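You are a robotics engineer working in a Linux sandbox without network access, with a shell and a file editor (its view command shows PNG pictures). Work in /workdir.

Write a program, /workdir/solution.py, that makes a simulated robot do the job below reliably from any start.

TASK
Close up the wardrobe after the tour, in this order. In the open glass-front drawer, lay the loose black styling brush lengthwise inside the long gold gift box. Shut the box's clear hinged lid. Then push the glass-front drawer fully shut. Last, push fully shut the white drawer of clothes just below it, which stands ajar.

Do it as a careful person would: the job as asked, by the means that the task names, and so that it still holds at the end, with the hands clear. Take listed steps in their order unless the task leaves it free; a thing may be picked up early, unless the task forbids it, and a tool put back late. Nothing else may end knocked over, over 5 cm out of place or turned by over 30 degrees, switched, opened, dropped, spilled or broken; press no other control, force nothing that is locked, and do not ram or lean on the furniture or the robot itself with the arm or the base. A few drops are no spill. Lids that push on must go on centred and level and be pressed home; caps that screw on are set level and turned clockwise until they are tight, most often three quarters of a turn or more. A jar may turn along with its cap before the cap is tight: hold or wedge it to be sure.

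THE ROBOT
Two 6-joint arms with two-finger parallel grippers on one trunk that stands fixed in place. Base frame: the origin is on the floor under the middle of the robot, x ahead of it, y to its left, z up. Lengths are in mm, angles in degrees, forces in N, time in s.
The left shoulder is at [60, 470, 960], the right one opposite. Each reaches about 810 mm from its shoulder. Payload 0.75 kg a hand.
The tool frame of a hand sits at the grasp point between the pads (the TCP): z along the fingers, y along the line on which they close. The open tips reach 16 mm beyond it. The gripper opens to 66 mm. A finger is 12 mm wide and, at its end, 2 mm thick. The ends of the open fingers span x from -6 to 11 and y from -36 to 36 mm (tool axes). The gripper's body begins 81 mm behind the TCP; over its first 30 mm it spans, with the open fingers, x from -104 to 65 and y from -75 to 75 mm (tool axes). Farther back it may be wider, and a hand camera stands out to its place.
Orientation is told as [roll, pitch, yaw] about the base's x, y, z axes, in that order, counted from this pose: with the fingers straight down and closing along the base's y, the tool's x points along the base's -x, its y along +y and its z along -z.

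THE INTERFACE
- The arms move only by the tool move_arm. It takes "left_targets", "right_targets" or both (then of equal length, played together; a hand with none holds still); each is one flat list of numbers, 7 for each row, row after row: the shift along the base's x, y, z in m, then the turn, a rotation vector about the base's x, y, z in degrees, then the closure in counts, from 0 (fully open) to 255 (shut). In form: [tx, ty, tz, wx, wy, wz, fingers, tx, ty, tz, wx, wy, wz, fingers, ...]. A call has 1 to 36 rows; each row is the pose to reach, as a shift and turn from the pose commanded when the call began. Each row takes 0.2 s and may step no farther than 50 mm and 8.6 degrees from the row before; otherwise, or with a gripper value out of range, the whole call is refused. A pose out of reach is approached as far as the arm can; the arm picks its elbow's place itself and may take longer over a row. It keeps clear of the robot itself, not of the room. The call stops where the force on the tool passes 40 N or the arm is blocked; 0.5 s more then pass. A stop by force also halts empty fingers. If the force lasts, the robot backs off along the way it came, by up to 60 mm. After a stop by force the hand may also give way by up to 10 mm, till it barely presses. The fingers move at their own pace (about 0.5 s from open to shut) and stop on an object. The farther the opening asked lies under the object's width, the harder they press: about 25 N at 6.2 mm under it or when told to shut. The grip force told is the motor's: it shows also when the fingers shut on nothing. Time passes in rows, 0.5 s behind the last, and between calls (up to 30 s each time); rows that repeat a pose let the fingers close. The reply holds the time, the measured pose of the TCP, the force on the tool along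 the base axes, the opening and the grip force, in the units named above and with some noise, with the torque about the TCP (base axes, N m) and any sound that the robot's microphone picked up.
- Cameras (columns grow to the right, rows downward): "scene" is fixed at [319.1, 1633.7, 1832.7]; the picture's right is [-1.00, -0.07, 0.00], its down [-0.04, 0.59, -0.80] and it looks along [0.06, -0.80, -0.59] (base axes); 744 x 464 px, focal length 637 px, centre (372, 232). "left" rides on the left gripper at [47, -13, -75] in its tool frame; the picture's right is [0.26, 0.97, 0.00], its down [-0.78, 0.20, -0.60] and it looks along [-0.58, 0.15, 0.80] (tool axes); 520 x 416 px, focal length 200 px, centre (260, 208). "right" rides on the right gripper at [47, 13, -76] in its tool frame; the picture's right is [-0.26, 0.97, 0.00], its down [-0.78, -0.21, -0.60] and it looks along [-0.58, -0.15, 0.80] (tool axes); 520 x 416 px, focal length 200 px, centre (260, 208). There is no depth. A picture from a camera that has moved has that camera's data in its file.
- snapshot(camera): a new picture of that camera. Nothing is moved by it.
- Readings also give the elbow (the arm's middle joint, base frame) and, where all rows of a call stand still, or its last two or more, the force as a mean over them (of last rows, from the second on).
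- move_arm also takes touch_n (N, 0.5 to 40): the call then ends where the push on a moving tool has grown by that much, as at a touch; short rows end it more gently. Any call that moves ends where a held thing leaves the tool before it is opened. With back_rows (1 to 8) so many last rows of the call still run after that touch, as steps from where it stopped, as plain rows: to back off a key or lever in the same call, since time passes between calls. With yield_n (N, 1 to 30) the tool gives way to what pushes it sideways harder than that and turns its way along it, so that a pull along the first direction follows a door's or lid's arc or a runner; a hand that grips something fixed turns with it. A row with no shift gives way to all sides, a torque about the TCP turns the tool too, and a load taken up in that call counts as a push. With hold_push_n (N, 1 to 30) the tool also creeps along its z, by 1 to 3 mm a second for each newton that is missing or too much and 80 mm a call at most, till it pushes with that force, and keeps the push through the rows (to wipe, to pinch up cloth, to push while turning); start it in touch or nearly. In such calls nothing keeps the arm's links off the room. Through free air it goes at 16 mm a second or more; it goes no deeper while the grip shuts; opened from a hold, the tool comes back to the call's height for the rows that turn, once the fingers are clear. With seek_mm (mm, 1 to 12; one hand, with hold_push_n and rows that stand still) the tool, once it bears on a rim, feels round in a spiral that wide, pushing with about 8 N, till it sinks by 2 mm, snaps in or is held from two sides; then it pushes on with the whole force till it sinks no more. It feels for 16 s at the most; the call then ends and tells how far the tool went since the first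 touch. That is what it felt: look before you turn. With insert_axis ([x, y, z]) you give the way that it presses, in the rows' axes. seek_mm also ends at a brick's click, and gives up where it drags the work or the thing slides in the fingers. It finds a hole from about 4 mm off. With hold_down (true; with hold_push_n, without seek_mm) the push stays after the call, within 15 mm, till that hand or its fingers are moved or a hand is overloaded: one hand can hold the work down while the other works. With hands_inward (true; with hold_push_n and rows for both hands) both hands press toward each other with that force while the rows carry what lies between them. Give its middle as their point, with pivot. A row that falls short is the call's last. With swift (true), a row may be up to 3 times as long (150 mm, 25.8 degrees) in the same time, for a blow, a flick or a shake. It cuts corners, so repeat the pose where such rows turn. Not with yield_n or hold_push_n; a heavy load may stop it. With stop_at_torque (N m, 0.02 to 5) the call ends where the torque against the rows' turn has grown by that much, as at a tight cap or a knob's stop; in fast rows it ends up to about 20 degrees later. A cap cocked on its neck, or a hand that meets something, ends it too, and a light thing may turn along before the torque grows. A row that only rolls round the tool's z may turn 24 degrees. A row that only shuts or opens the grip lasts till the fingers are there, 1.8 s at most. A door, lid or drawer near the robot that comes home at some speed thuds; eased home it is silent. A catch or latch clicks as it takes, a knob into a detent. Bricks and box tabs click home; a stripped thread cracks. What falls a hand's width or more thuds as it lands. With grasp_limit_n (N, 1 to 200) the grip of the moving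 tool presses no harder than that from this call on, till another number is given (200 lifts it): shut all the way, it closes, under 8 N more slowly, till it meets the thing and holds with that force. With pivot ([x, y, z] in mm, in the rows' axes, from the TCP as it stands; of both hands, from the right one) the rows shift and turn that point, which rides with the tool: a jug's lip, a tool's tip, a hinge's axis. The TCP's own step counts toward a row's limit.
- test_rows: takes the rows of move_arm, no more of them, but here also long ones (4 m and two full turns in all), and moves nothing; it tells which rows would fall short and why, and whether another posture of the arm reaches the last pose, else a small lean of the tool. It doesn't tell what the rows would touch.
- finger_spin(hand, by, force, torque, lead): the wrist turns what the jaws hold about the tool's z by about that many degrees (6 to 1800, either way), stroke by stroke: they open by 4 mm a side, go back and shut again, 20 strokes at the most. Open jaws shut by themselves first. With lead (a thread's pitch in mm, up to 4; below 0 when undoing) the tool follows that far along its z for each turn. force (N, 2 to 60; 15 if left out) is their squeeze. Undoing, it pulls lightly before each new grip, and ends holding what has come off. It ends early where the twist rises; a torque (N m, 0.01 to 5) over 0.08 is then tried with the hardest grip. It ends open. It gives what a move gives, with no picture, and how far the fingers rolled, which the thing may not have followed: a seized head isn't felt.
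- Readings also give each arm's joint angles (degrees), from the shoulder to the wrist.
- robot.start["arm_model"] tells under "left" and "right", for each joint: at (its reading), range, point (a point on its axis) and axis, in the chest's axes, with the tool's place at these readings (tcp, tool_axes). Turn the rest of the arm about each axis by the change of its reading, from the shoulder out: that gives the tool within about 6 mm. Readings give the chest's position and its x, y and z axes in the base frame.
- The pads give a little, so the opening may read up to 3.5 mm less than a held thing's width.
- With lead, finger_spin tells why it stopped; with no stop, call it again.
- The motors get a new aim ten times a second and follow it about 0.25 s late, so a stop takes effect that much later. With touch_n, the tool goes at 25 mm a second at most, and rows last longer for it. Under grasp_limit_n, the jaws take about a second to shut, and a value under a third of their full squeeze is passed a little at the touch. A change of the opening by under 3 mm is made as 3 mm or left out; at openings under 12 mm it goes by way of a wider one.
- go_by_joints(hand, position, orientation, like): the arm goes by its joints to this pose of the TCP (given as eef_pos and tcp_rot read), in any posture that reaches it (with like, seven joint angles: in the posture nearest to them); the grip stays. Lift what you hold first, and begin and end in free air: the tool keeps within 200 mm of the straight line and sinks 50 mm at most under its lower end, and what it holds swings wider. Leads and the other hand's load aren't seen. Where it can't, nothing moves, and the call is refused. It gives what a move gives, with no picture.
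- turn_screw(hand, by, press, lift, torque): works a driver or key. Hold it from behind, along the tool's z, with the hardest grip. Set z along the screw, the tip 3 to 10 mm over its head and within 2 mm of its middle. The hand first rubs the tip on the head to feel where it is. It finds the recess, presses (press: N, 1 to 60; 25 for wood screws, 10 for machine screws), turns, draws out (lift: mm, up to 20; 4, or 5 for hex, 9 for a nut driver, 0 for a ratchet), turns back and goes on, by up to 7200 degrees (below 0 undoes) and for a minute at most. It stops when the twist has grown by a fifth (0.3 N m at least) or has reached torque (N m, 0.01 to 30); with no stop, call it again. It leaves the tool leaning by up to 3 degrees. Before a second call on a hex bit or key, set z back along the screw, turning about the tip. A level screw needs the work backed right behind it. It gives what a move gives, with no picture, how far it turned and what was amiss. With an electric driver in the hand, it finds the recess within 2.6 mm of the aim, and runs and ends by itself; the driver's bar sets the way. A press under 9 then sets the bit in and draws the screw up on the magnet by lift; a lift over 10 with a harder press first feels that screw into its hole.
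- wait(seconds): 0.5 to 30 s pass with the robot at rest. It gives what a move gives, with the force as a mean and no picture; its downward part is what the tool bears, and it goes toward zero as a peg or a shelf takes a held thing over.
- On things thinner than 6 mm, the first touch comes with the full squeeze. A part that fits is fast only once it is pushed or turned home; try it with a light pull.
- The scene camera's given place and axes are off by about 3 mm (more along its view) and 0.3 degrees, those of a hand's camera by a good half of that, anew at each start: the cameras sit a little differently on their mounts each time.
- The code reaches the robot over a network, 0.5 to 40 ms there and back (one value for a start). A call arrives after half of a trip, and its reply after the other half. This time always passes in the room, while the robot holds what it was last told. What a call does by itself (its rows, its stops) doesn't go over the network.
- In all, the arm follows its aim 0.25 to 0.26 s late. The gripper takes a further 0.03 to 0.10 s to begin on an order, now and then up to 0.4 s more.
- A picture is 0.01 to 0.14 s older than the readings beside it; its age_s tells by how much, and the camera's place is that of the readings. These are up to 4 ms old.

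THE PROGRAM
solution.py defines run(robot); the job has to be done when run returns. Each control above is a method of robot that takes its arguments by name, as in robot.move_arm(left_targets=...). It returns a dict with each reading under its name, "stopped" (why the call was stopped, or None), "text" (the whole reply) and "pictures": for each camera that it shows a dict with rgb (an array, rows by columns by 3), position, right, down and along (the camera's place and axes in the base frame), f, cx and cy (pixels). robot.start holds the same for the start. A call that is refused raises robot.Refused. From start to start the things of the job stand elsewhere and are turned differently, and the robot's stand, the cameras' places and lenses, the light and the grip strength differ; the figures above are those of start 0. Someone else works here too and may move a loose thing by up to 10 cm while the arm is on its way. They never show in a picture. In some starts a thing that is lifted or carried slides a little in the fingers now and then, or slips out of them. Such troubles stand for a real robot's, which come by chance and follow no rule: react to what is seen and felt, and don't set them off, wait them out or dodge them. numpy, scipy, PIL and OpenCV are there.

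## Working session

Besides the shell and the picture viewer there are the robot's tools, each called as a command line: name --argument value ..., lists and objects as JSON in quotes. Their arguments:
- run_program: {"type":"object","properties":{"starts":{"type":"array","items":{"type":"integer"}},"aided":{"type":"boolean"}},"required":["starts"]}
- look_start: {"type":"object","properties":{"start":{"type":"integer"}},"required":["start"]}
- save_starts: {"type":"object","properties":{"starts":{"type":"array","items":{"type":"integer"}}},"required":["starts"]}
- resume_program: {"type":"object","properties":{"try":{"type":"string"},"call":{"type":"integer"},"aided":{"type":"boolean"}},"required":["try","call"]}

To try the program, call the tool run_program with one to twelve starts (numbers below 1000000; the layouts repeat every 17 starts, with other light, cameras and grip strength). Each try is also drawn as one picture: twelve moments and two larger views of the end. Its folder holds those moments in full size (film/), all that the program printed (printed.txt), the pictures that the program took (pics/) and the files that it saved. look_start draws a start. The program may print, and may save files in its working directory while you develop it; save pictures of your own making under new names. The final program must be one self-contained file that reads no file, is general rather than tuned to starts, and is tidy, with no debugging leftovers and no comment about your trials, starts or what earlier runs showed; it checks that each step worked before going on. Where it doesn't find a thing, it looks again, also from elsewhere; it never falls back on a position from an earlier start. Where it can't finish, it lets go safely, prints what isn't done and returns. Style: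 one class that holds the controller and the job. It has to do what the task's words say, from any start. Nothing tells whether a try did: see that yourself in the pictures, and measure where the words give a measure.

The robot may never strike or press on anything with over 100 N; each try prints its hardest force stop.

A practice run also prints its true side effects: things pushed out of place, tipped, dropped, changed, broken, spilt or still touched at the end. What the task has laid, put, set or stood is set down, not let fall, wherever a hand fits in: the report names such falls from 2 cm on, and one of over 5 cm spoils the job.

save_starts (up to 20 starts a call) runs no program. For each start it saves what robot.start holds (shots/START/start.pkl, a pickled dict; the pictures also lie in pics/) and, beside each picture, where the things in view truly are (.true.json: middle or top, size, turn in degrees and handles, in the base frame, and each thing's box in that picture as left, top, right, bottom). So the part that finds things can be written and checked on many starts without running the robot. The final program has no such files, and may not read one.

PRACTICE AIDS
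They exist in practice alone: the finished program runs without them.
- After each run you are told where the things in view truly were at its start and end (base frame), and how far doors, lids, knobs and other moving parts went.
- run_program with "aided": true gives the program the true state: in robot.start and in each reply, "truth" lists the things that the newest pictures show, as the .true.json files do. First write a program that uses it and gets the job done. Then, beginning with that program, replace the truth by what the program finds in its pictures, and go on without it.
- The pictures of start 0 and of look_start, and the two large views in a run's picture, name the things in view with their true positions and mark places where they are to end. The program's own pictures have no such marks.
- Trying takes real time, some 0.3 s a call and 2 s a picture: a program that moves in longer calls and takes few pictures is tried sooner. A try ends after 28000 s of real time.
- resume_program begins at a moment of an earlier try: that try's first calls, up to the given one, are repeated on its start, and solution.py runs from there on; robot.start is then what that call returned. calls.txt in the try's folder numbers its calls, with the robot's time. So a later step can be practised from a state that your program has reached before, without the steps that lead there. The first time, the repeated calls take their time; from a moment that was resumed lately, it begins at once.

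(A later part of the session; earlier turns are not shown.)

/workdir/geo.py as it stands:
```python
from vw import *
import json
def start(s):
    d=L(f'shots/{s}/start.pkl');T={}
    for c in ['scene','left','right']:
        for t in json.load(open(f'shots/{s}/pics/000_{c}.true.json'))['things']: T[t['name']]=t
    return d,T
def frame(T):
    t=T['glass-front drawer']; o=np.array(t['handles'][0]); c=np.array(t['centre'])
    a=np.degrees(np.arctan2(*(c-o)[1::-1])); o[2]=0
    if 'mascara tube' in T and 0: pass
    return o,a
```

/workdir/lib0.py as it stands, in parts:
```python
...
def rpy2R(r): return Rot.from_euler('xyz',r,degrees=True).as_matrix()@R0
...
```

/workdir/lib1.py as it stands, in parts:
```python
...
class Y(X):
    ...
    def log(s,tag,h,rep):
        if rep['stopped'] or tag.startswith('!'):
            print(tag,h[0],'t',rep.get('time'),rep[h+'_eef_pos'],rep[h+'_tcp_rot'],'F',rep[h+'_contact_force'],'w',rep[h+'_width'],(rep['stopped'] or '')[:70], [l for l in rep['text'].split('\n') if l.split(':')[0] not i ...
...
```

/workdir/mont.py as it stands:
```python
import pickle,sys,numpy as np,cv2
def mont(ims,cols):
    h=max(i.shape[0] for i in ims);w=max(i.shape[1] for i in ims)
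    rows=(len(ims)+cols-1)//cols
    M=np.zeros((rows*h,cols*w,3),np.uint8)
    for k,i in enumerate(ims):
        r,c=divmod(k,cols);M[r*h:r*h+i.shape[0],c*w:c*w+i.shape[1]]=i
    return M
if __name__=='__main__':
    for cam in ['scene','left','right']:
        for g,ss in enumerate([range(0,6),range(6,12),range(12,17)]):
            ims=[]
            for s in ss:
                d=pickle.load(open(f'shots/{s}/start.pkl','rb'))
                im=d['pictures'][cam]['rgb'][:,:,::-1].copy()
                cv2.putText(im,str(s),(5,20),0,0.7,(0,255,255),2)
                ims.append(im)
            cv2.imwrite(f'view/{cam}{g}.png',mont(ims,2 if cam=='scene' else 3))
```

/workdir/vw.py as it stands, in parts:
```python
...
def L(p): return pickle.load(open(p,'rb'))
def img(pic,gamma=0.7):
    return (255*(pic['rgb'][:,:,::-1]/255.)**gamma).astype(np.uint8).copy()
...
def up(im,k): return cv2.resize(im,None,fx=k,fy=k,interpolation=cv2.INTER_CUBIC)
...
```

```bash
cd /workdir; cut -c1-215 runs/008_start5/printed.txt | grep -v "T gift box \[" | head -75
```

```text
  T gift box lid [452.0, -135.0, 786.0]   130.0
  T styling brush [374.0, -135.0, 725.0] -85.0 0 
mv r t 57.1 [482.3, -151.1, 902.5] [-2.1, 14.9, 0.1] F [19.6, 15.1, 4.9] w 30.1 stopped in row 11 (right hand): the force on the tool passed its limit ['stopped in row 11 (right hand): the force on the tool passed i
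mv r t 58.0 [480.5, -143.3, 892.1] [-2.7, 15.4, -1.5] F [13.8, 16.9, 6.2] w 30.1 stopped in row 3 (right hand): the force on the tool passed its limit  ['stopped in row 3 (right hand): the force on the tool passed i
!lid130 r t 59.2 [480.1, -139.7, 887.1] [-2.0, 15.6, -1.8] F [15.9, 11.5, 1.7] w 30.1 stopped in row 4 (right hand): the force on the tool passed its limit  ['stopped in row 4 (right hand): the force on the tool pas
  T gift box lid [452.0, -135.0, 786.0]   130.0
!lid115 r t 60.8 [465.8, -138.4, 836.8] [-0.3, 15.6, 5.2] F [23.7, 17.2, -1.2] w 30.1  
  T gift box lid [452.0, -135.0, 786.0]   130.0
!lid100 r t 62.0 [446.3, -133.7, 839.6] [0.1, 15.2, 5.1] F [22.5, 17.7, -4.2] w 30.1  
  T gift box lid [452.0, -135.0, 786.0]   130.0
!lid85 r t 63.2 [426.7, -136.4, 842.4] [0.0, 14.8, 5.2] F [20.6, 15.6, -3.2] w 30.1  
  T gift box lid [452.0, -135.0, 786.0]   130.0
!lid70 r t 64.4 [407.1, -138.5, 836.6] [-0.2, 14.9, 4.7] F [18.6, 13.9, -3.8] w 30.1  
  T gift box lid [452.0, -135.0, 786.0]   130.0
!lid55 r t 65.5 [390.2, -139.1, 823.7] [0.0, 15.1, 4.8] F [16.9, 13.9, -4.9] w 30.1  
  T gift box lid [452.0, -135.0, 786.0]   130.0
!lid40 r t 66.5 [376.6, -140.8, 810.3] [0.0, 15.0, 4.9] F [15.7, 13.5, -5.5] w 30.1  
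  T gift box lid [452.0, -135.0, 786.0]   130.0
!lid25 r t 67.5 [370.7, -141.8, 796.9] [0.4, 14.5, 5.2] F [2.7, 1.6, 5.0] w 30.1  
  T gift box lid [452.0, -135.0, 786.0]   130.0
!lid10 r t 68.7 [360.5, -143.6, 776.2] [-0.2, 14.8, 4.8] F [3.3, 1.5, 5.3] w 30.1  
  T gift box lid [452.0, -135.0, 786.0]   130.0
!lid2 r t 69.7 [361.5, -140.8, 765.6] [0.2, 15.0, 5.0] F [-11.3, -9.7, 5.3] w 30.1  
  T gift box lid [452.0, -135.0, 786.0]   130.0
!press r t 70.7 [362.7, -140.0, 759.7] [0.3, 14.8, 4.9] F [-6.2, -5.6, 5.3] w 30.1  
  T gift box lid [452.0, -135.0, 786.0]   130.0
!press r t 71.6 [363.1, -139.4, 755.9] [0.5, 14.7, 5.3] F [-13.4, -13.6, 13.8] w 29.1  
  T gift box lid [453.0, -135.0, 785.0]   130.0
  T gift box lid [453.0, -135.0, 786.0]   130.0
!down l t 79.5 [210.7, 268.1, 829.6] [0.1, -30.4, 2.8] F [1.1, -1.4, 8.7] w 30.1  
!push0 l t 80.5 [227.5, 269.0, 823.2] [-0.9, -29.1, 3.1] F [-23.0, 8.4, 12.0] w 30.2  
  T glass-front drawer [536.0, 203.0, 709.0]   356.9
!push30 l t 81.7 [267.5, 271.0, 821.7] [-0.6, -32.9, 2.8] F [-23.2, 5.9, 7.2] w 29.8  
  T glass-front drawer [577.0, 205.0, 709.0]   315.4
!push90 l t 83.1 [323.9, 275.7, 820.4] [0.8, -40.1, 1.7] F [-22.4, 5.2, 3.3] w 29.4  
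  T glass-front drawer [636.0, 207.0, 709.0]   256.9
!push150 l t 84.6 [385.6, 279.3, 819.3] [0.7, -47.4, 2.1] F [-25.5, 6.2, 5.3] w 29.8  
  T glass-front drawer [699.0, 210.0, 709.0]   193.7
!push210 l t 86.4 [446.8, 281.6, 820.3] [-0.5, -54.6, 3.3] F [-28.2, 6.5, 7.2] w 30.2  
  T glass-front drawer [761.0, 213.0, 709.0]   132.0
!push270 l t 88.0 [507.7, 282.7, 822.9] [-0.4, -59.8, 2.9] F [-29.3, 7.2, 5.3] w 30.2  
  T glass-front drawer [822.0, 216.0, 709.0]   70.8
!push320 l t 89.4 [558.1, 284.1, 822.9] [-0.6, -60.4, 3.2] F [-31.8, 8.5, 5.9] w 30.6  
  T glass-front drawer [872.0, 218.0, 709.0]   20.6
!push340 l t 90.4 [575.6, 284.3, 823.3] [0.0, -59.8, 2.7] F [-33.2, 7.4, 4.0] w 30.4  
  T glass-front drawer [889.0, 219.0, 709.0]   3.1
!push350 l t 91.4 [578.9, 283.6, 822.4] [-0.7, -59.5, 3.2] F [-0.4, -1.6, 0.0] w 30.2 stopped in row 1 (left hand): the force on the tool passed its limit a ['heard: thud', 'stopped in row 1 (left hand): the force o
  T glass-front drawer [892.0, 219.0, 709.0]   -0.0
!push360 l t 92.4 [578.9, 279.4, 818.3] [-1.8, -58.5, 4.1] F [7.3, -5.0, -1.2] w 30.1 stopped in row 2 (left hand): the force on the tool passed its limit a ['stopped in row 2 (left hand): the force on the tool pass
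  T glass-front drawer [892.0, 219.0, 709.0]   -0.0
!push370 l t 93.5 [579.2, 276.4, 814.3] [-0.9, -58.4, 3.1] F [2.8, -3.4, -4.2] w 30.6 stopped in row 2 (left hand): the force on the tool passed its limit a ['stopped in row 2 (left hand): the force on the tool pass
  T glass-front drawer [892.0, 219.0, 709.0]   -0.0
!low l t 96.5 [460.8, 280.1, 697.7] [0.4, -60.0, 2.3] F [-5.4, 2.8, 11.2] w 30.1  ['left hand out of reach, approached as far as the arm can: row 5 (row 5: joint 6 at its end (1 is at the shoulder); short by 22.0 mm
!push260 l t 97.8 [472.2, 280.3, 666.7] [1.9, -60.2, 1.2] F [-5.9, 2.9, 10.3] w 30.1  ['left hand out of reach, approached as far as the arm can: row 3 (row 3: joint 6 at its end (1 is at the shoulder); short by 8.0
  T sweater drawer [764.0, 213.0, 523.0]   90.0
!push290 l t 99.6 [517.5, 282.6, 611.3] [0.5, -60.2, 2.3] F [-13.1, 3.6, 16.1] w 30.1  
  T sweater drawer [794.0, 215.0, 523.0]   60.3
!push320 l t 100.6 [525.7, 283.2, 609.3] [0.3, -59.6, 2.2] F [-13.0, 3.6, 12.9] w 29.9  ['left hand out of reach, approached as far as the arm can: row 2 (row 2: joint 2 at its end (1 is at the shoulder); short by 1
  T sweater drawer [802.0, 215.0, 523.0]   52.0
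!push345 l t 101.6 [543.2, 284.7, 610.1] [-0.5, -59.3, 2.6] F [-13.1, 3.3, 12.6] w 29.9  ['left hand out of reach, approached as far as the arm can: row 2 (row 2: joint 2 at its end (1 is at the shoulder); short by 
  T sweater drawer [820.0, 216.0, 523.0]   34.2
!push355 l t 102.6 [548.9, 285.3, 610.5] [0.2, -59.1, 1.8] F [-13.4, 3.5, 11.2] w 29.8  ['left hand out of reach, approached as far as the arm can: row 1 (row 1: joint 2 at its end (1 is at the shoulder); short by 8
  T sweater drawer [826.0, 216.0, 523.0]   28.2
!push365 l t 103.4 [553.7, 285.4, 611.0] [0.1, -58.9, 2.1] F [-14.2, 3.1, 11.4] w 29.9  ['left hand out of reach, approached as far as the arm can: row 1 (row 1: joint 2 at its end (1 is at the shoulder); short by 7
  T sweater drawer [831.0, 216.0, 523.0]   23.8
!push375 l t 104.2 [560.5, 286.4, 611.8] [0.2, -58.8, 2.1] F [-14.3, 3.6, 11.4] w 29.8  ['left hand out of reach, approached as far as the arm can: row 1 (row 1: joint 2 at its end (1 is at the shoulder); short by 8
  T sweater drawer [838.0, 217.0, 523.0]   16.8
  T sweater drawer [838.0, 217.0, 523.0]   16.6
  T glass-front drawer [892.0, 219.0, 709.0]   -0.0
```

View /workdir/runs/008_start5/film.png

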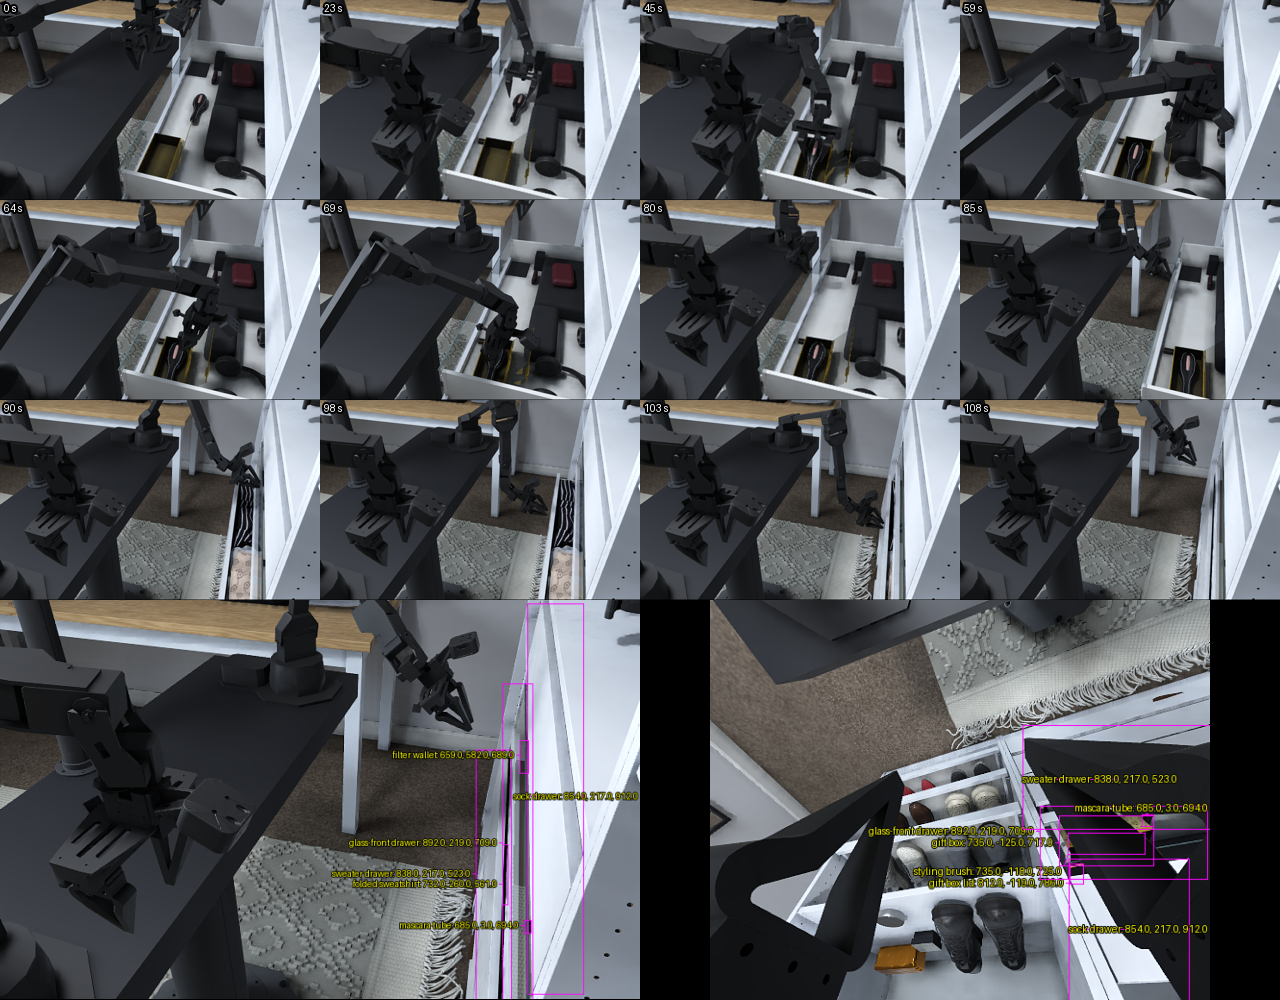

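```bash
cd /workdir; cat > f1.py <<'E'
from geo import *
def balance(rgb):
    f=rgb.astype(np.float32)+4;s=f[::4,::4].reshape(-1,3);g=s.mean(1)
    s=s[(g>70)&(s.max(1)<250)];l=np.log(s/s.mean(1,keepdims=True));m=np.median(l,0)
    for r in (.12,.06,.04): m=l[np.abs(l-m).max(1)<r].mean(0)
    return f/np.exp(m),m
if __name__=='__main__':
  ims=[]
  for s in (0,3,5,7,11,13):
    d,T=start(s);pic=d['pictures']['scene'];f,m=balance(pic['rgb']);print(s,m.round(2))
    f=cv2.GaussianBlur(f,(0,0),0.8);R,Gc,B=f.transpose(2,0,1);g=f.mean(2)
    teal=((Gc+B)/2-R)/(g+30);gold=(np.minimum(R,Gc*1.1)-B)/(g+60)
    vis=np.dstack([teal*1200,teal*1200*0+gold*300,(R-Gc)/(g+30)*800]).clip(0,255).astype(np.uint8)
    ims+=[img(pic)[40:440,100:650],vis[40:440,100:650]]
  cv2.imwrite('view/z.png',mont(ims,4))
E
python3 f1.py
```

```text
0 [-0.02  0.    0.02]
3 [-0.05  0.    0.04]
5 [-0.04 -0.01  0.04]
7 [ 0.02 -0.01 -0.01]
11 [-0.01  0.01  0.  ]
13 [-0.06 -0.03  0.09]
```

View /workdir/view/z.png

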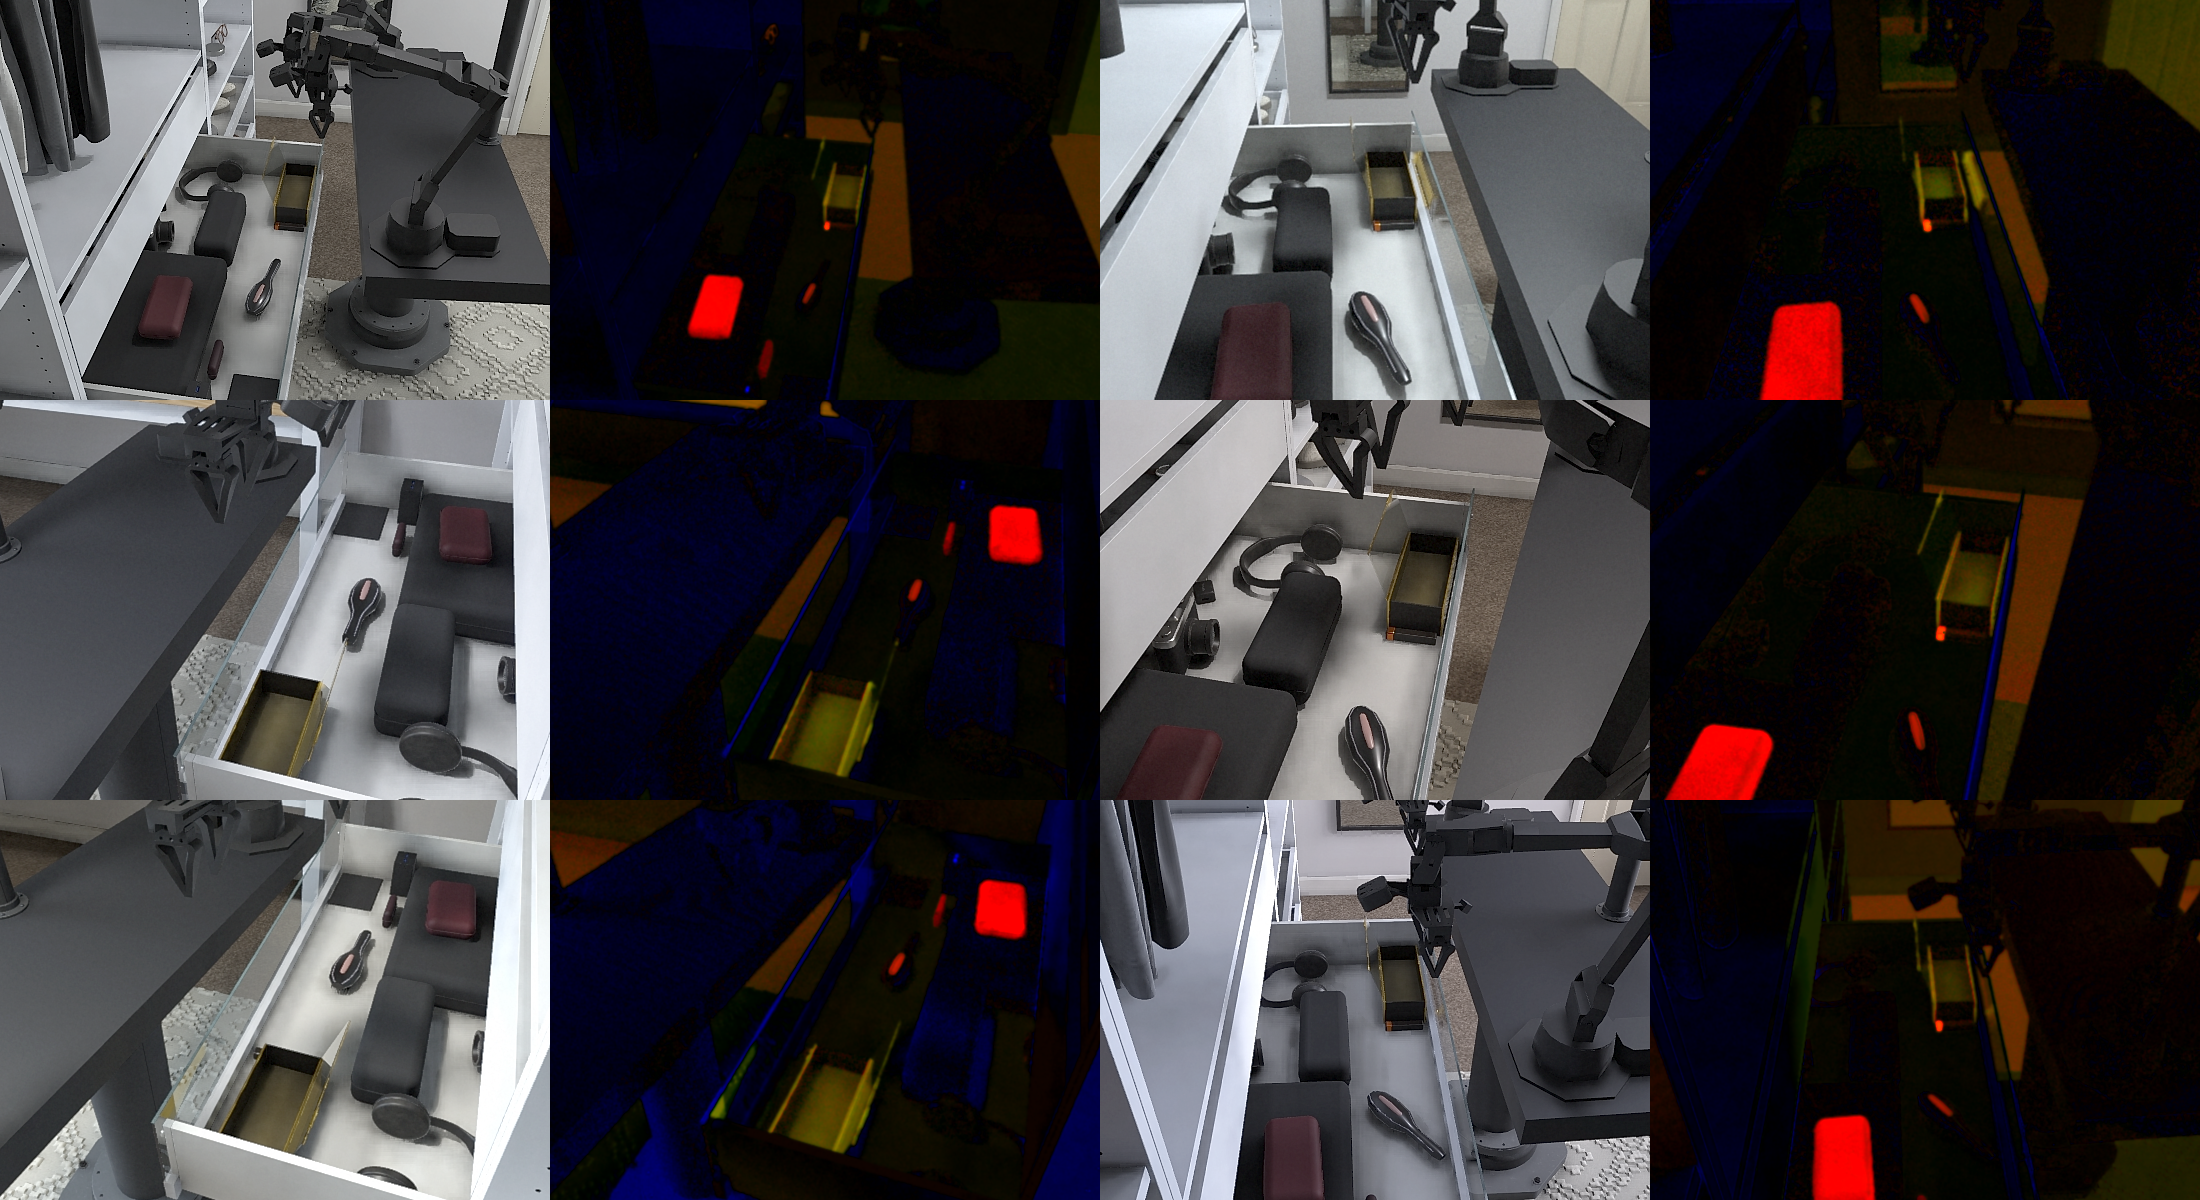

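```bash
cd /workdir; python3 -c "
from vw import *
a=img(L('runs/007_start5/m_left.pkl')['pic'])[0:290,60:400]
b=img(L('runs/007_start12/a_right.pkl')['pic'])[0:250,60:420]
cv2.imwrite('view/z.png',mont([up(a,3),up(b,3)],2))
"
```

```text
(no output)
```

View /workdir/view/z.png

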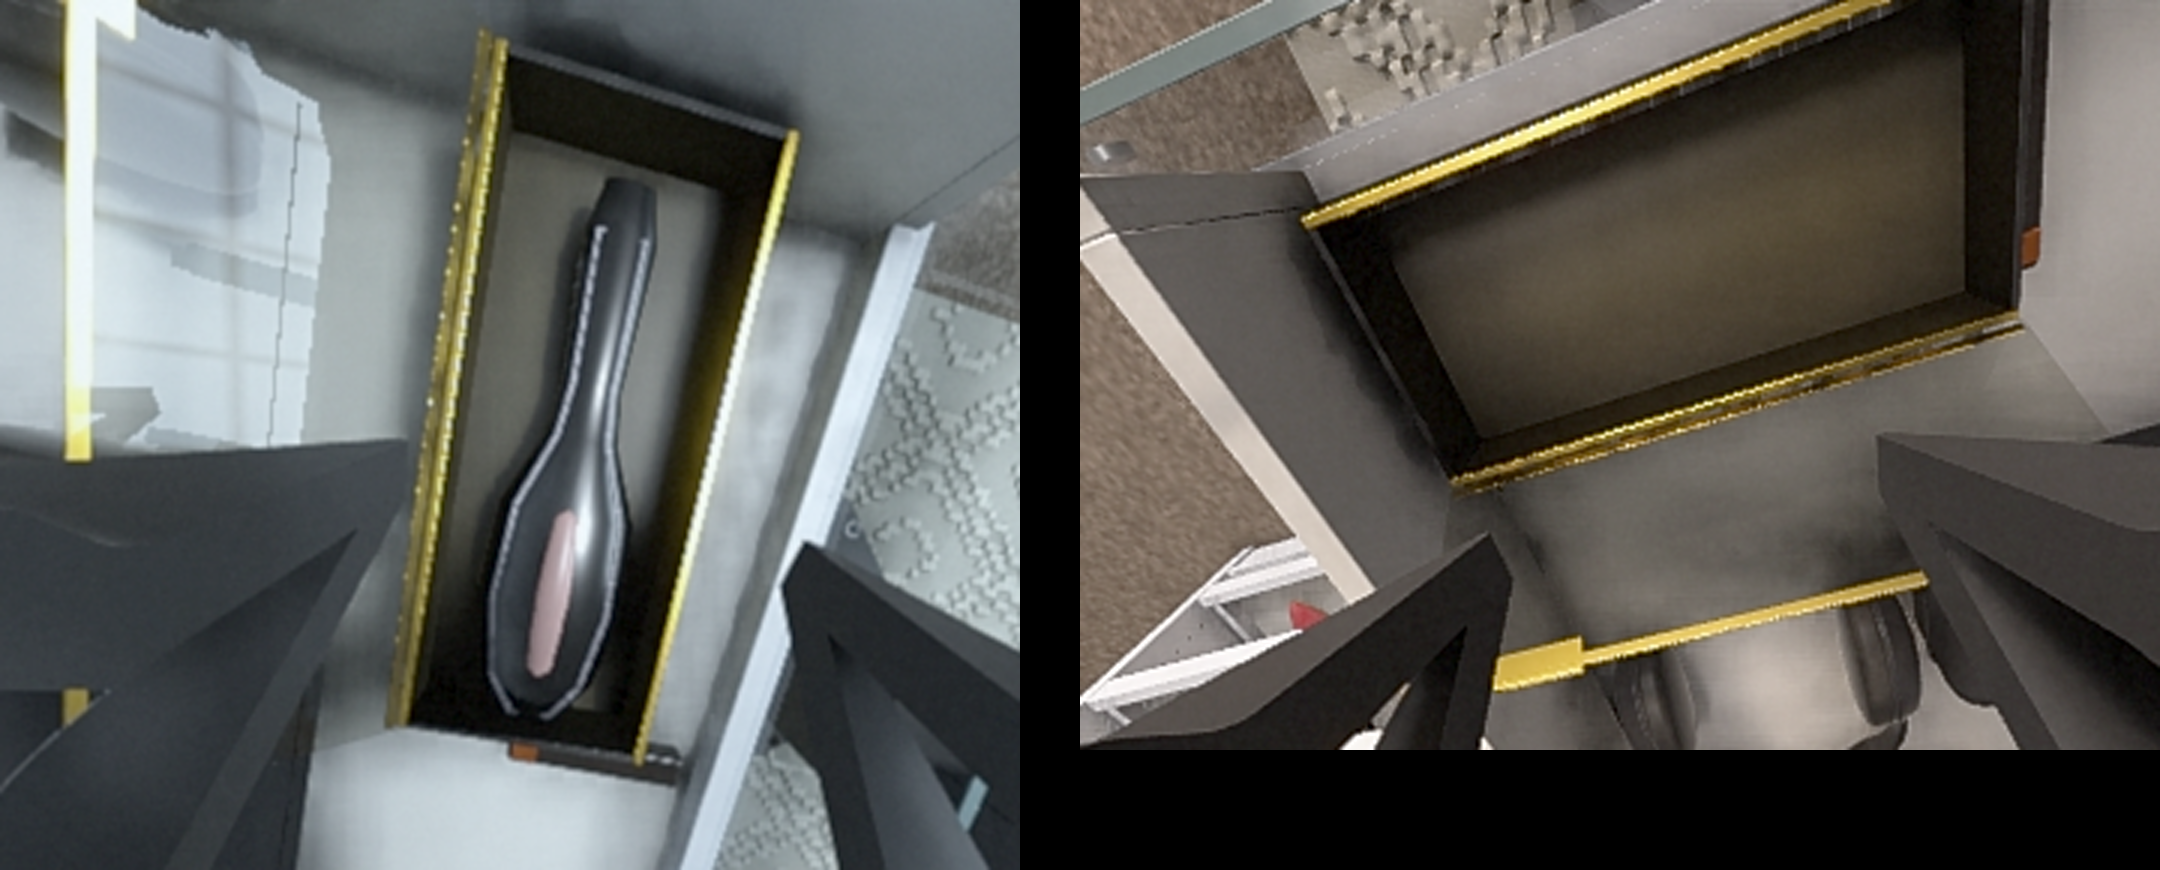

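```bash
cd /workdir; cat > vis.py <<'E'
import cv2
import numpy as np
from scipy.spatial.transform import Rotation

FLOOR, GLASS_TOP, RIM = 686.0, 838.0, 748.0
LIGHT, GOLD, PINK, TEAL = range(4)

def frame(position=(0, 0, 0), **turns):
    T = np.eye(4)
    T[:3, 3] = position
    for axis, angle in turns.items():
        T[:3, :3] = T[:3, :3] @ Rotation.from_euler(axis[0], angle, degrees=True).as_matrix()
    return T

def twist(values):
    T = frame(values[:3])
    T[:3, :3] = Rotation.from_rotvec(values[3:], degrees=True).as_matrix()
    return T

def rotvec(R):
    return Rotation.from_matrix(R[:3, :3]).as_rotvec(degrees=True)

def carry(T, points):
    return np.asarray(points, float) @ T[:3, :3].T + T[:3, 3]

def yaw_of(T):
    return np.degrees(np.arctan2(T[1, 0], T[0, 0]))

inv = np.linalg.inv

def edge(corners, channel, side, spacing=8.0, weight=1.0):
    """Samples along a polyline: point, tangent, way to the high side, channel, weight."""
    rows = []
    corners = np.array(corners, float)
    for a, b in zip(corners, corners[1:]):
        length = np.linalg.norm(b - a)
        count = max(1, round(length / spacing))
        tangent = (b - a) / length
        high = side * np.cross(tangent, (0, 0, 1))
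        rows += [[*(a + (b - a) * (i + 0.5) / count), *tangent, *high, channel, weight] for i in range(count)]
    return np.array(rows)

def outline(stations):
    half = np.array(stations, float)
    return np.vstack([half * (1, -1, 1), half[::-1], half[:1] * (1, -1, 1)])

BRUSH_OUTLINE = outline([(-99, 5, 6), (-93, 13, 6), (-82, 21, 6), (-66, 26, 6), (-48, 28, 6), (-30, 28, 6), (-12, 25, 6), (2, 19, 6), (15, 14, 6), (33, 11, 6), (60, 11.5, 6), (82, 12, 6), (99, 8, 6)])
STRIPE = outline([(-81, 3, 15), (-72, 5.5, 17), (-48, 6, 19), (-24, 5.5, 18), (-15, 3, 17)])
BRUSH_EDGES = np.vstack([edge(BRUSH_OUTLINE, LIGHT, 1, 6), edge(STRIPE, PINK, -1, 5)])
BOX_EDGES = np.vstack(
    [edge([(44 * s, -105 * s, 0), (44 * s, 105 * s, 0)], GOLD, 1) for s in (-1, 1)]
    + [edge([(40 * s, 107 * s, 0), (-40 * s, 107 * s, 0)], LIGHT, 1, 10, 0.5) for s in (-1, 1)]
    + [edge([(a + s, 109 * s, 0), (a - s, 109 * s, 0)], GOLD, -1, weight=3) for a in (-45.5, 46) for s in (-1, 1)])
GLASS_EDGES = np.vstack([edge([(u, -1500, GLASS_TOP), (u, 1500, GLASS_TOP)], TEAL, s, 12, 0.5) for u, s in ((0, 1), (5, -1))])
FINGER = np.array([(-3, 0, 16), (7, 0, 16), (-3, 2, 16), (7, 2, 16), (-22, 20, -30), (14, 20, -30),
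                   (-31, 0, -52), (17, 0, -52), (-31, 24, -52), (24, 24, -52), (-31, 0, -81), (24, 0, -81), (-31, 24, -81), (24, 24, -81)], float)

def channels(rgb):
    picture = rgb.astype(np.float32) + 4
    sample = picture[::4, ::4].reshape(-1, 3)
    level = sample.mean(1)
    sample = sample[(level >= np.percentile(level, 40)) & (sample.max(1) < 255)]
    tint = np.log(sample / sample.mean(1, keepdims=True))
    cast = np.median(tint, 0)
    for radius in (0.12, 0.06, 0.04):
        near = np.abs(tint - cast).max(1) < radius
        cast = tint[near].mean(0) if near.any() else cast
    picture *= 130 / np.percentile(level, 85) / np.exp(cast)
    r, g, b = cv2.GaussianBlur(picture, (0, 0), 0.7).transpose(2, 0, 1)
    grey = (r + g + b) / 3
    return [np.log(grey + 10), 2.5 * (np.minimum(r, 1.1 * g) - b) / (grey + 60),
            5 * (r - g - np.abs(g - b) / 2) / (grey + 40), 6 * ((g + b) / 2 - r) / (grey + 40)]

def project(view, points, camera=None):
    local = carry(inv(view['camera'] if camera is None else camera), points)
    depth = np.maximum(local[..., 2:], 1e-3)
    return view['centre'] + view['f'] * local[..., :2] / depth

def sample(image, pixels):
    flat = np.clip(pixels, -9, 9999).astype(np.float32).reshape(-1, pixels.shape[-2], 2) - 0.5
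    return cv2.remap(image, flat, None, cv2.INTER_LINEAR, borderValue=np.nan).reshape(pixels.shape[:-1])

def hide(view, points, margin=3):
    """Blanks the outline of a convex body."""
    local = carry(inv(view['camera']), points)
    front, behind = local[local[:, 2] > 5], local[local[:, 2] <= 5]
    cuts = [a + (b - a) * (a[2] - 5) / (a[2] - b[2]) for a in front for b in behind]
    local = np.vstack([front] + cuts)
    hull = cv2.convexHull((view['centre'] + view['f'] * local[:, :2] / local[:, 2:]).astype(np.int32))
    mask = np.zeros(view['maps'][0].shape, np.uint8)
    cv2.fillConvexPoly(mask, hull, 1)
    mask = cv2.dilate(mask, np.ones((2 * margin + 1,) * 2, np.uint8)) > 0
    return dict(view, maps=[np.where(mask, np.nan, m).astype(np.float32) for m in view['maps']])

def search(view, edges, centre, span, yaws, cell=2.0, gap=3.0):
    """Best level pose of an edge model round a point; returns the pose and its score."""
    pad = int(125 / cell)
    half = (np.array(span) / cell).astype(int)
    us, vs = (c + cell * np.arange(-h - pad, h + pad + 1) for c, h in zip(centre, half))
    flat = {}
    for channel in set(edges[:, 9].astype(int)):
        height = centre[2] + edges[edges[:, 9] == channel, 2].mean()
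        grid = np.stack(np.meshgrid(us, vs, [height], indexing='ij'), -1)[:, :, 0]
        flat[channel] = cv2.blur(sample(view['maps'][channel], project(view, grid)), (2, 2), anchor=(0, 0))
    size = 2 * half + 1
    best = (-np.inf, None)
    for yaw in yaws:
        T = frame(z=yaw)
        high, low = (np.round(carry(T, edges[:, :3] + s * gap * edges[:, 6:9])[:, :2] / cell - 0.5).astype(int) + pad for s in (1, -1))
        total = np.zeros(size, np.float32)
        for (i, j), (k, l), channel in zip(high, low, edges[:, 9].astype(int)):
            m = flat[channel]
            total += np.nan_to_num(np.clip(m[i:i + size[0], j:j + size[1]] - m[k:k + size[0], l:l + size[1]], -0.3, 0.6))
        i, j = np.unravel_index(total.argmax(), size)
        if total[i, j] > best[0]:
            best = (total[i, j], frame((us[i + pad], vs[j + pad], centre[2]), z=yaw))
    return best[1], best[0] / len(edges) / 0.6

def fit(view, pivot, camera_spread, edges, guess, spread, fixed, start=None, reaches=(10, 7, 5, 3, 2, 2)):
    """Refines camera and thing together; returns camera correction, thing pose, share of edges found."""
    rows = np.vstack([edges, fixed])
    count = len(edges)
    sigma = np.r_[camera_spread, spread].astype(float)
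    x = np.zeros(12) if start is None else np.r_[np.zeros(6), start]

    def poses(x):
        return pivot @ twist(x[:6]) @ inv(pivot), guess @ twist(x[6:])

    def pixels(x, points):
        shift, thing = poses(x)
        return project(view, np.vstack([carry(thing, points[:count]), points[count:]]), shift @ view['camera'])

    for reach in reaches:
        at = pixels(x, rows[:, :3])
        along = pixels(x, rows[:, :3] + rows[:, 3:6]) - at
        normal = along[:, ::-1] * (1, -1) / (np.linalg.norm(along, axis=1, keepdims=True) + 1e-9)
        normal *= np.sign(((pixels(x, rows[:, :3] + rows[:, 6:9]) - at) * normal).sum(1, keepdims=True))
        offsets = np.arange(-reach - 2, reach + 2.1, 0.5)
        probes = at[:, None] + offsets[:, None] * normal[:, None]
        profile = np.zeros(probes.shape[:2])
        for channel in set(rows[:, 9].astype(int)):
            chosen = rows[:, 9] == channel
            profile[chosen] = sample(view['maps'][channel], probes[chosen])
        rise = (profile[:, 6:] + profile[:, 5:-1] - profile[:, 1:-5] - profile[:, :-6]) / 2
        offsets = offsets[3:-3]
        seen = np.isfinite(rise[:, len(offsets) // 2])
        rise = np.nan_to_num(rise)
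        peak = (rise * np.exp(-0.3 * (offsets / reach) ** 2))[:, 1:-1].argmax(1) + 1
        a, b, c = (rise[np.arange(len(rows)), peak + k] for k in (-1, 0, 1))
        found = offsets[peak] + 0.25 * np.clip((a - c) / np.minimum(a - 2 * b + c, -1e-6), -1, 1)
        strength = np.clip((b - 0.1) / 0.3, 0, 1) * seen
        target = at + found[:, None] * normal
        for _ in range(4):
            at = pixels(x, rows[:, :3])
            miss = np.where(seen, ((target - at) * normal).sum(1), 0)
            J = np.stack([np.where(seen, ((pixels(x + 0.01 * e, rows[:, :3]) - at) * normal).sum(1), 0) * 100 for e in np.eye(12)], 1)
            w = rows[:, 10] * strength / (1 + (miss / (0.3 * reach + 0.4)) ** 2) ** 2 / 1.5 ** 2
            x += np.linalg.solve(J.T @ (w[:, None] * J) + np.diag(sigma ** -2), J.T @ (w * miss) - x * sigma ** -2)
    good = (strength > 0.3) & (np.abs(miss) < 1.5)
    view['dbg'] = (at, target, seen, good, miss, normal, strength)
    return *poses(x), good[:count].sum() / max(seen[:count].sum(), 0.4 * count), good[count:].sum()
E
cat > tv.py <<'E'
from vis import *
import pickle,glob,sys
from mont import mont
import lib0
def L(p): return pickle.load(open(p,'rb'))
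def load(p):
    d=L(p);T=d['T'];t=T['glass-front drawer'];o=np.array(t['handles'][0]);c=np.array(t['centre']);a=np.degrees(np.arctan2(*(c-o)[1::-1]));o[2]=0
    D=frame(o,z=a);pic=d['pic'];h=p.split('_')[-1][:-4]
    cam=frame(pic['position']);cam[:3,:3]=np.array([pic['right'],pic['down'],pic['along']]).T
    view=dict(maps=channels(pic['rgb']),camera=inv(D)@cam,f=pic['f'],centre=np.array([pic['cx'],pic['cy']]),rgb=pic['rgb'])
    tool=None
    if h!='scene':
        tool=frame(d['read'][h+'_eef_pos']);tool[:3,:3]=lib0.rpy2R(d['read'][h+'_tcp_rot']);tool=inv(D)@tool
        w=d['read'][h+'_width']
        for s in (-1,1): view=hide(view,carry(tool,(FINGER+(0,w/2,0))*(1,s,1)))
    b=T['gift box'];box=inv(D)@frame([*b['centre'][:2],RIM],z=(b['yaw']+180)%180-180+90)
    b=T.get('styling brush');br=b and inv(D)@frame(b['centre'],z=b['yaw'])
    return view,tool,box,br,d
def draw(view,k=2):
    im=(255*(view['rgb'][:,:,::-1]/255.)**.7).astype(np.uint8).copy();m=np.isnan(view['maps'][0]);im[m,0]=140
    im=cv2.resize(im,None,fx=k,fy=k,interpolation=cv2.INTER_CUBIC)
    if 'dbg' in view:
        at,tg,seen,good=view['dbg'][:4]
        for p,q,s,g in zip(at,tg,seen,good):
            if s:
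                cv2.circle(im,tuple(np.round((p*k-.5)*16).astype(int).tolist()),20,(0,255,0) if g else (0,0,255),-1,cv2.LINE_AA,4)
    return im
def six(T): return np.r_[T[:3,3],rotvec(T)].round(1).tolist()
def fbox(p):
    view,tool,box,br,d=load(p);piv=tool@frame((0,0,-150))
    g,sc=search(view,BOX_EDGES,box[:3,3],(60,60),range(-15,16,3))
    C,B,q,ng=fit(view,piv,[6]*3+[3]*3,BOX_EDGES,g,[30,30,.1,.05,.05,10],GLASS_EDGES)
    E=inv(tool)@box@inv(B)@C@tool
    print(p,'score %.2f q %.2f glass %d'%(sc,q,ng),'box',six(B)[:2],round(yaw_of(B),1),'true',six(box)[:2],round(yaw_of(box),1),'E',six(E))
    return view
if __name__=='__main__':
    V=[fbox(f'runs/007_start{s}/{n}.pkl') for s in (5,12) for n in ('a_right','m_left','p_right')]
    cv2.imwrite('view/z.png',mont([draw(v,1.35) for v in V],3))
E
time python3 tv.py
```

```text
runs/007_start5/a_right.pkl score 0.00 q 0.03 glass 5 box [5.3, -392.4] -14.0 true [64.8, -334.3] 0.4 E [-46.1, 74.4, 2.3, -0.4, -0.7, -13.5]
runs/007_start5/m_left.pkl score 0.01 q 0.02 glass 26 box [53.4, -401.9] -12.9 true [110.7, -336.4] 2.4 E [-69.1, -38.2, -31.0, 6.2, 0.1, -14.2]
runs/007_start5/p_right.pkl score 0.00 q 0.06 glass 0 box [27.3, -397.3] -15.0 true [80.6, -339.0] 1.4 E [-32.3, 81.6, 0.0, 0.4, 0.6, -16.4]
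runs/007_start12/a_right.pkl score 0.00 q 0.03 glass 8 box [5.0, -390.0] -14.1 true [64.0, -334.0] -0.4 E [-42.3, 70.6, 2.1, -0.0, 0.4, -12.5]
runs/007_start12/m_left.pkl score 0.29 q 0.82 glass 21 box [69.8, -332.4] -3.3 true [86.0, -332.9] -2.4 E [3.1, 13.8, 4.5, 0.3, 0.3, 1.0]
runs/007_start12/p_right.pkl score 0.00 q 0.30 glass 5 box [12.0, -396.9] -1.7 true [65.1, -331.0] -3.4 E [-50.1, 63.1, -1.7, 0.9, 0.7, 2.6]
real	0m1.578s
user	0m1.425s
sys	0m0.174s
```

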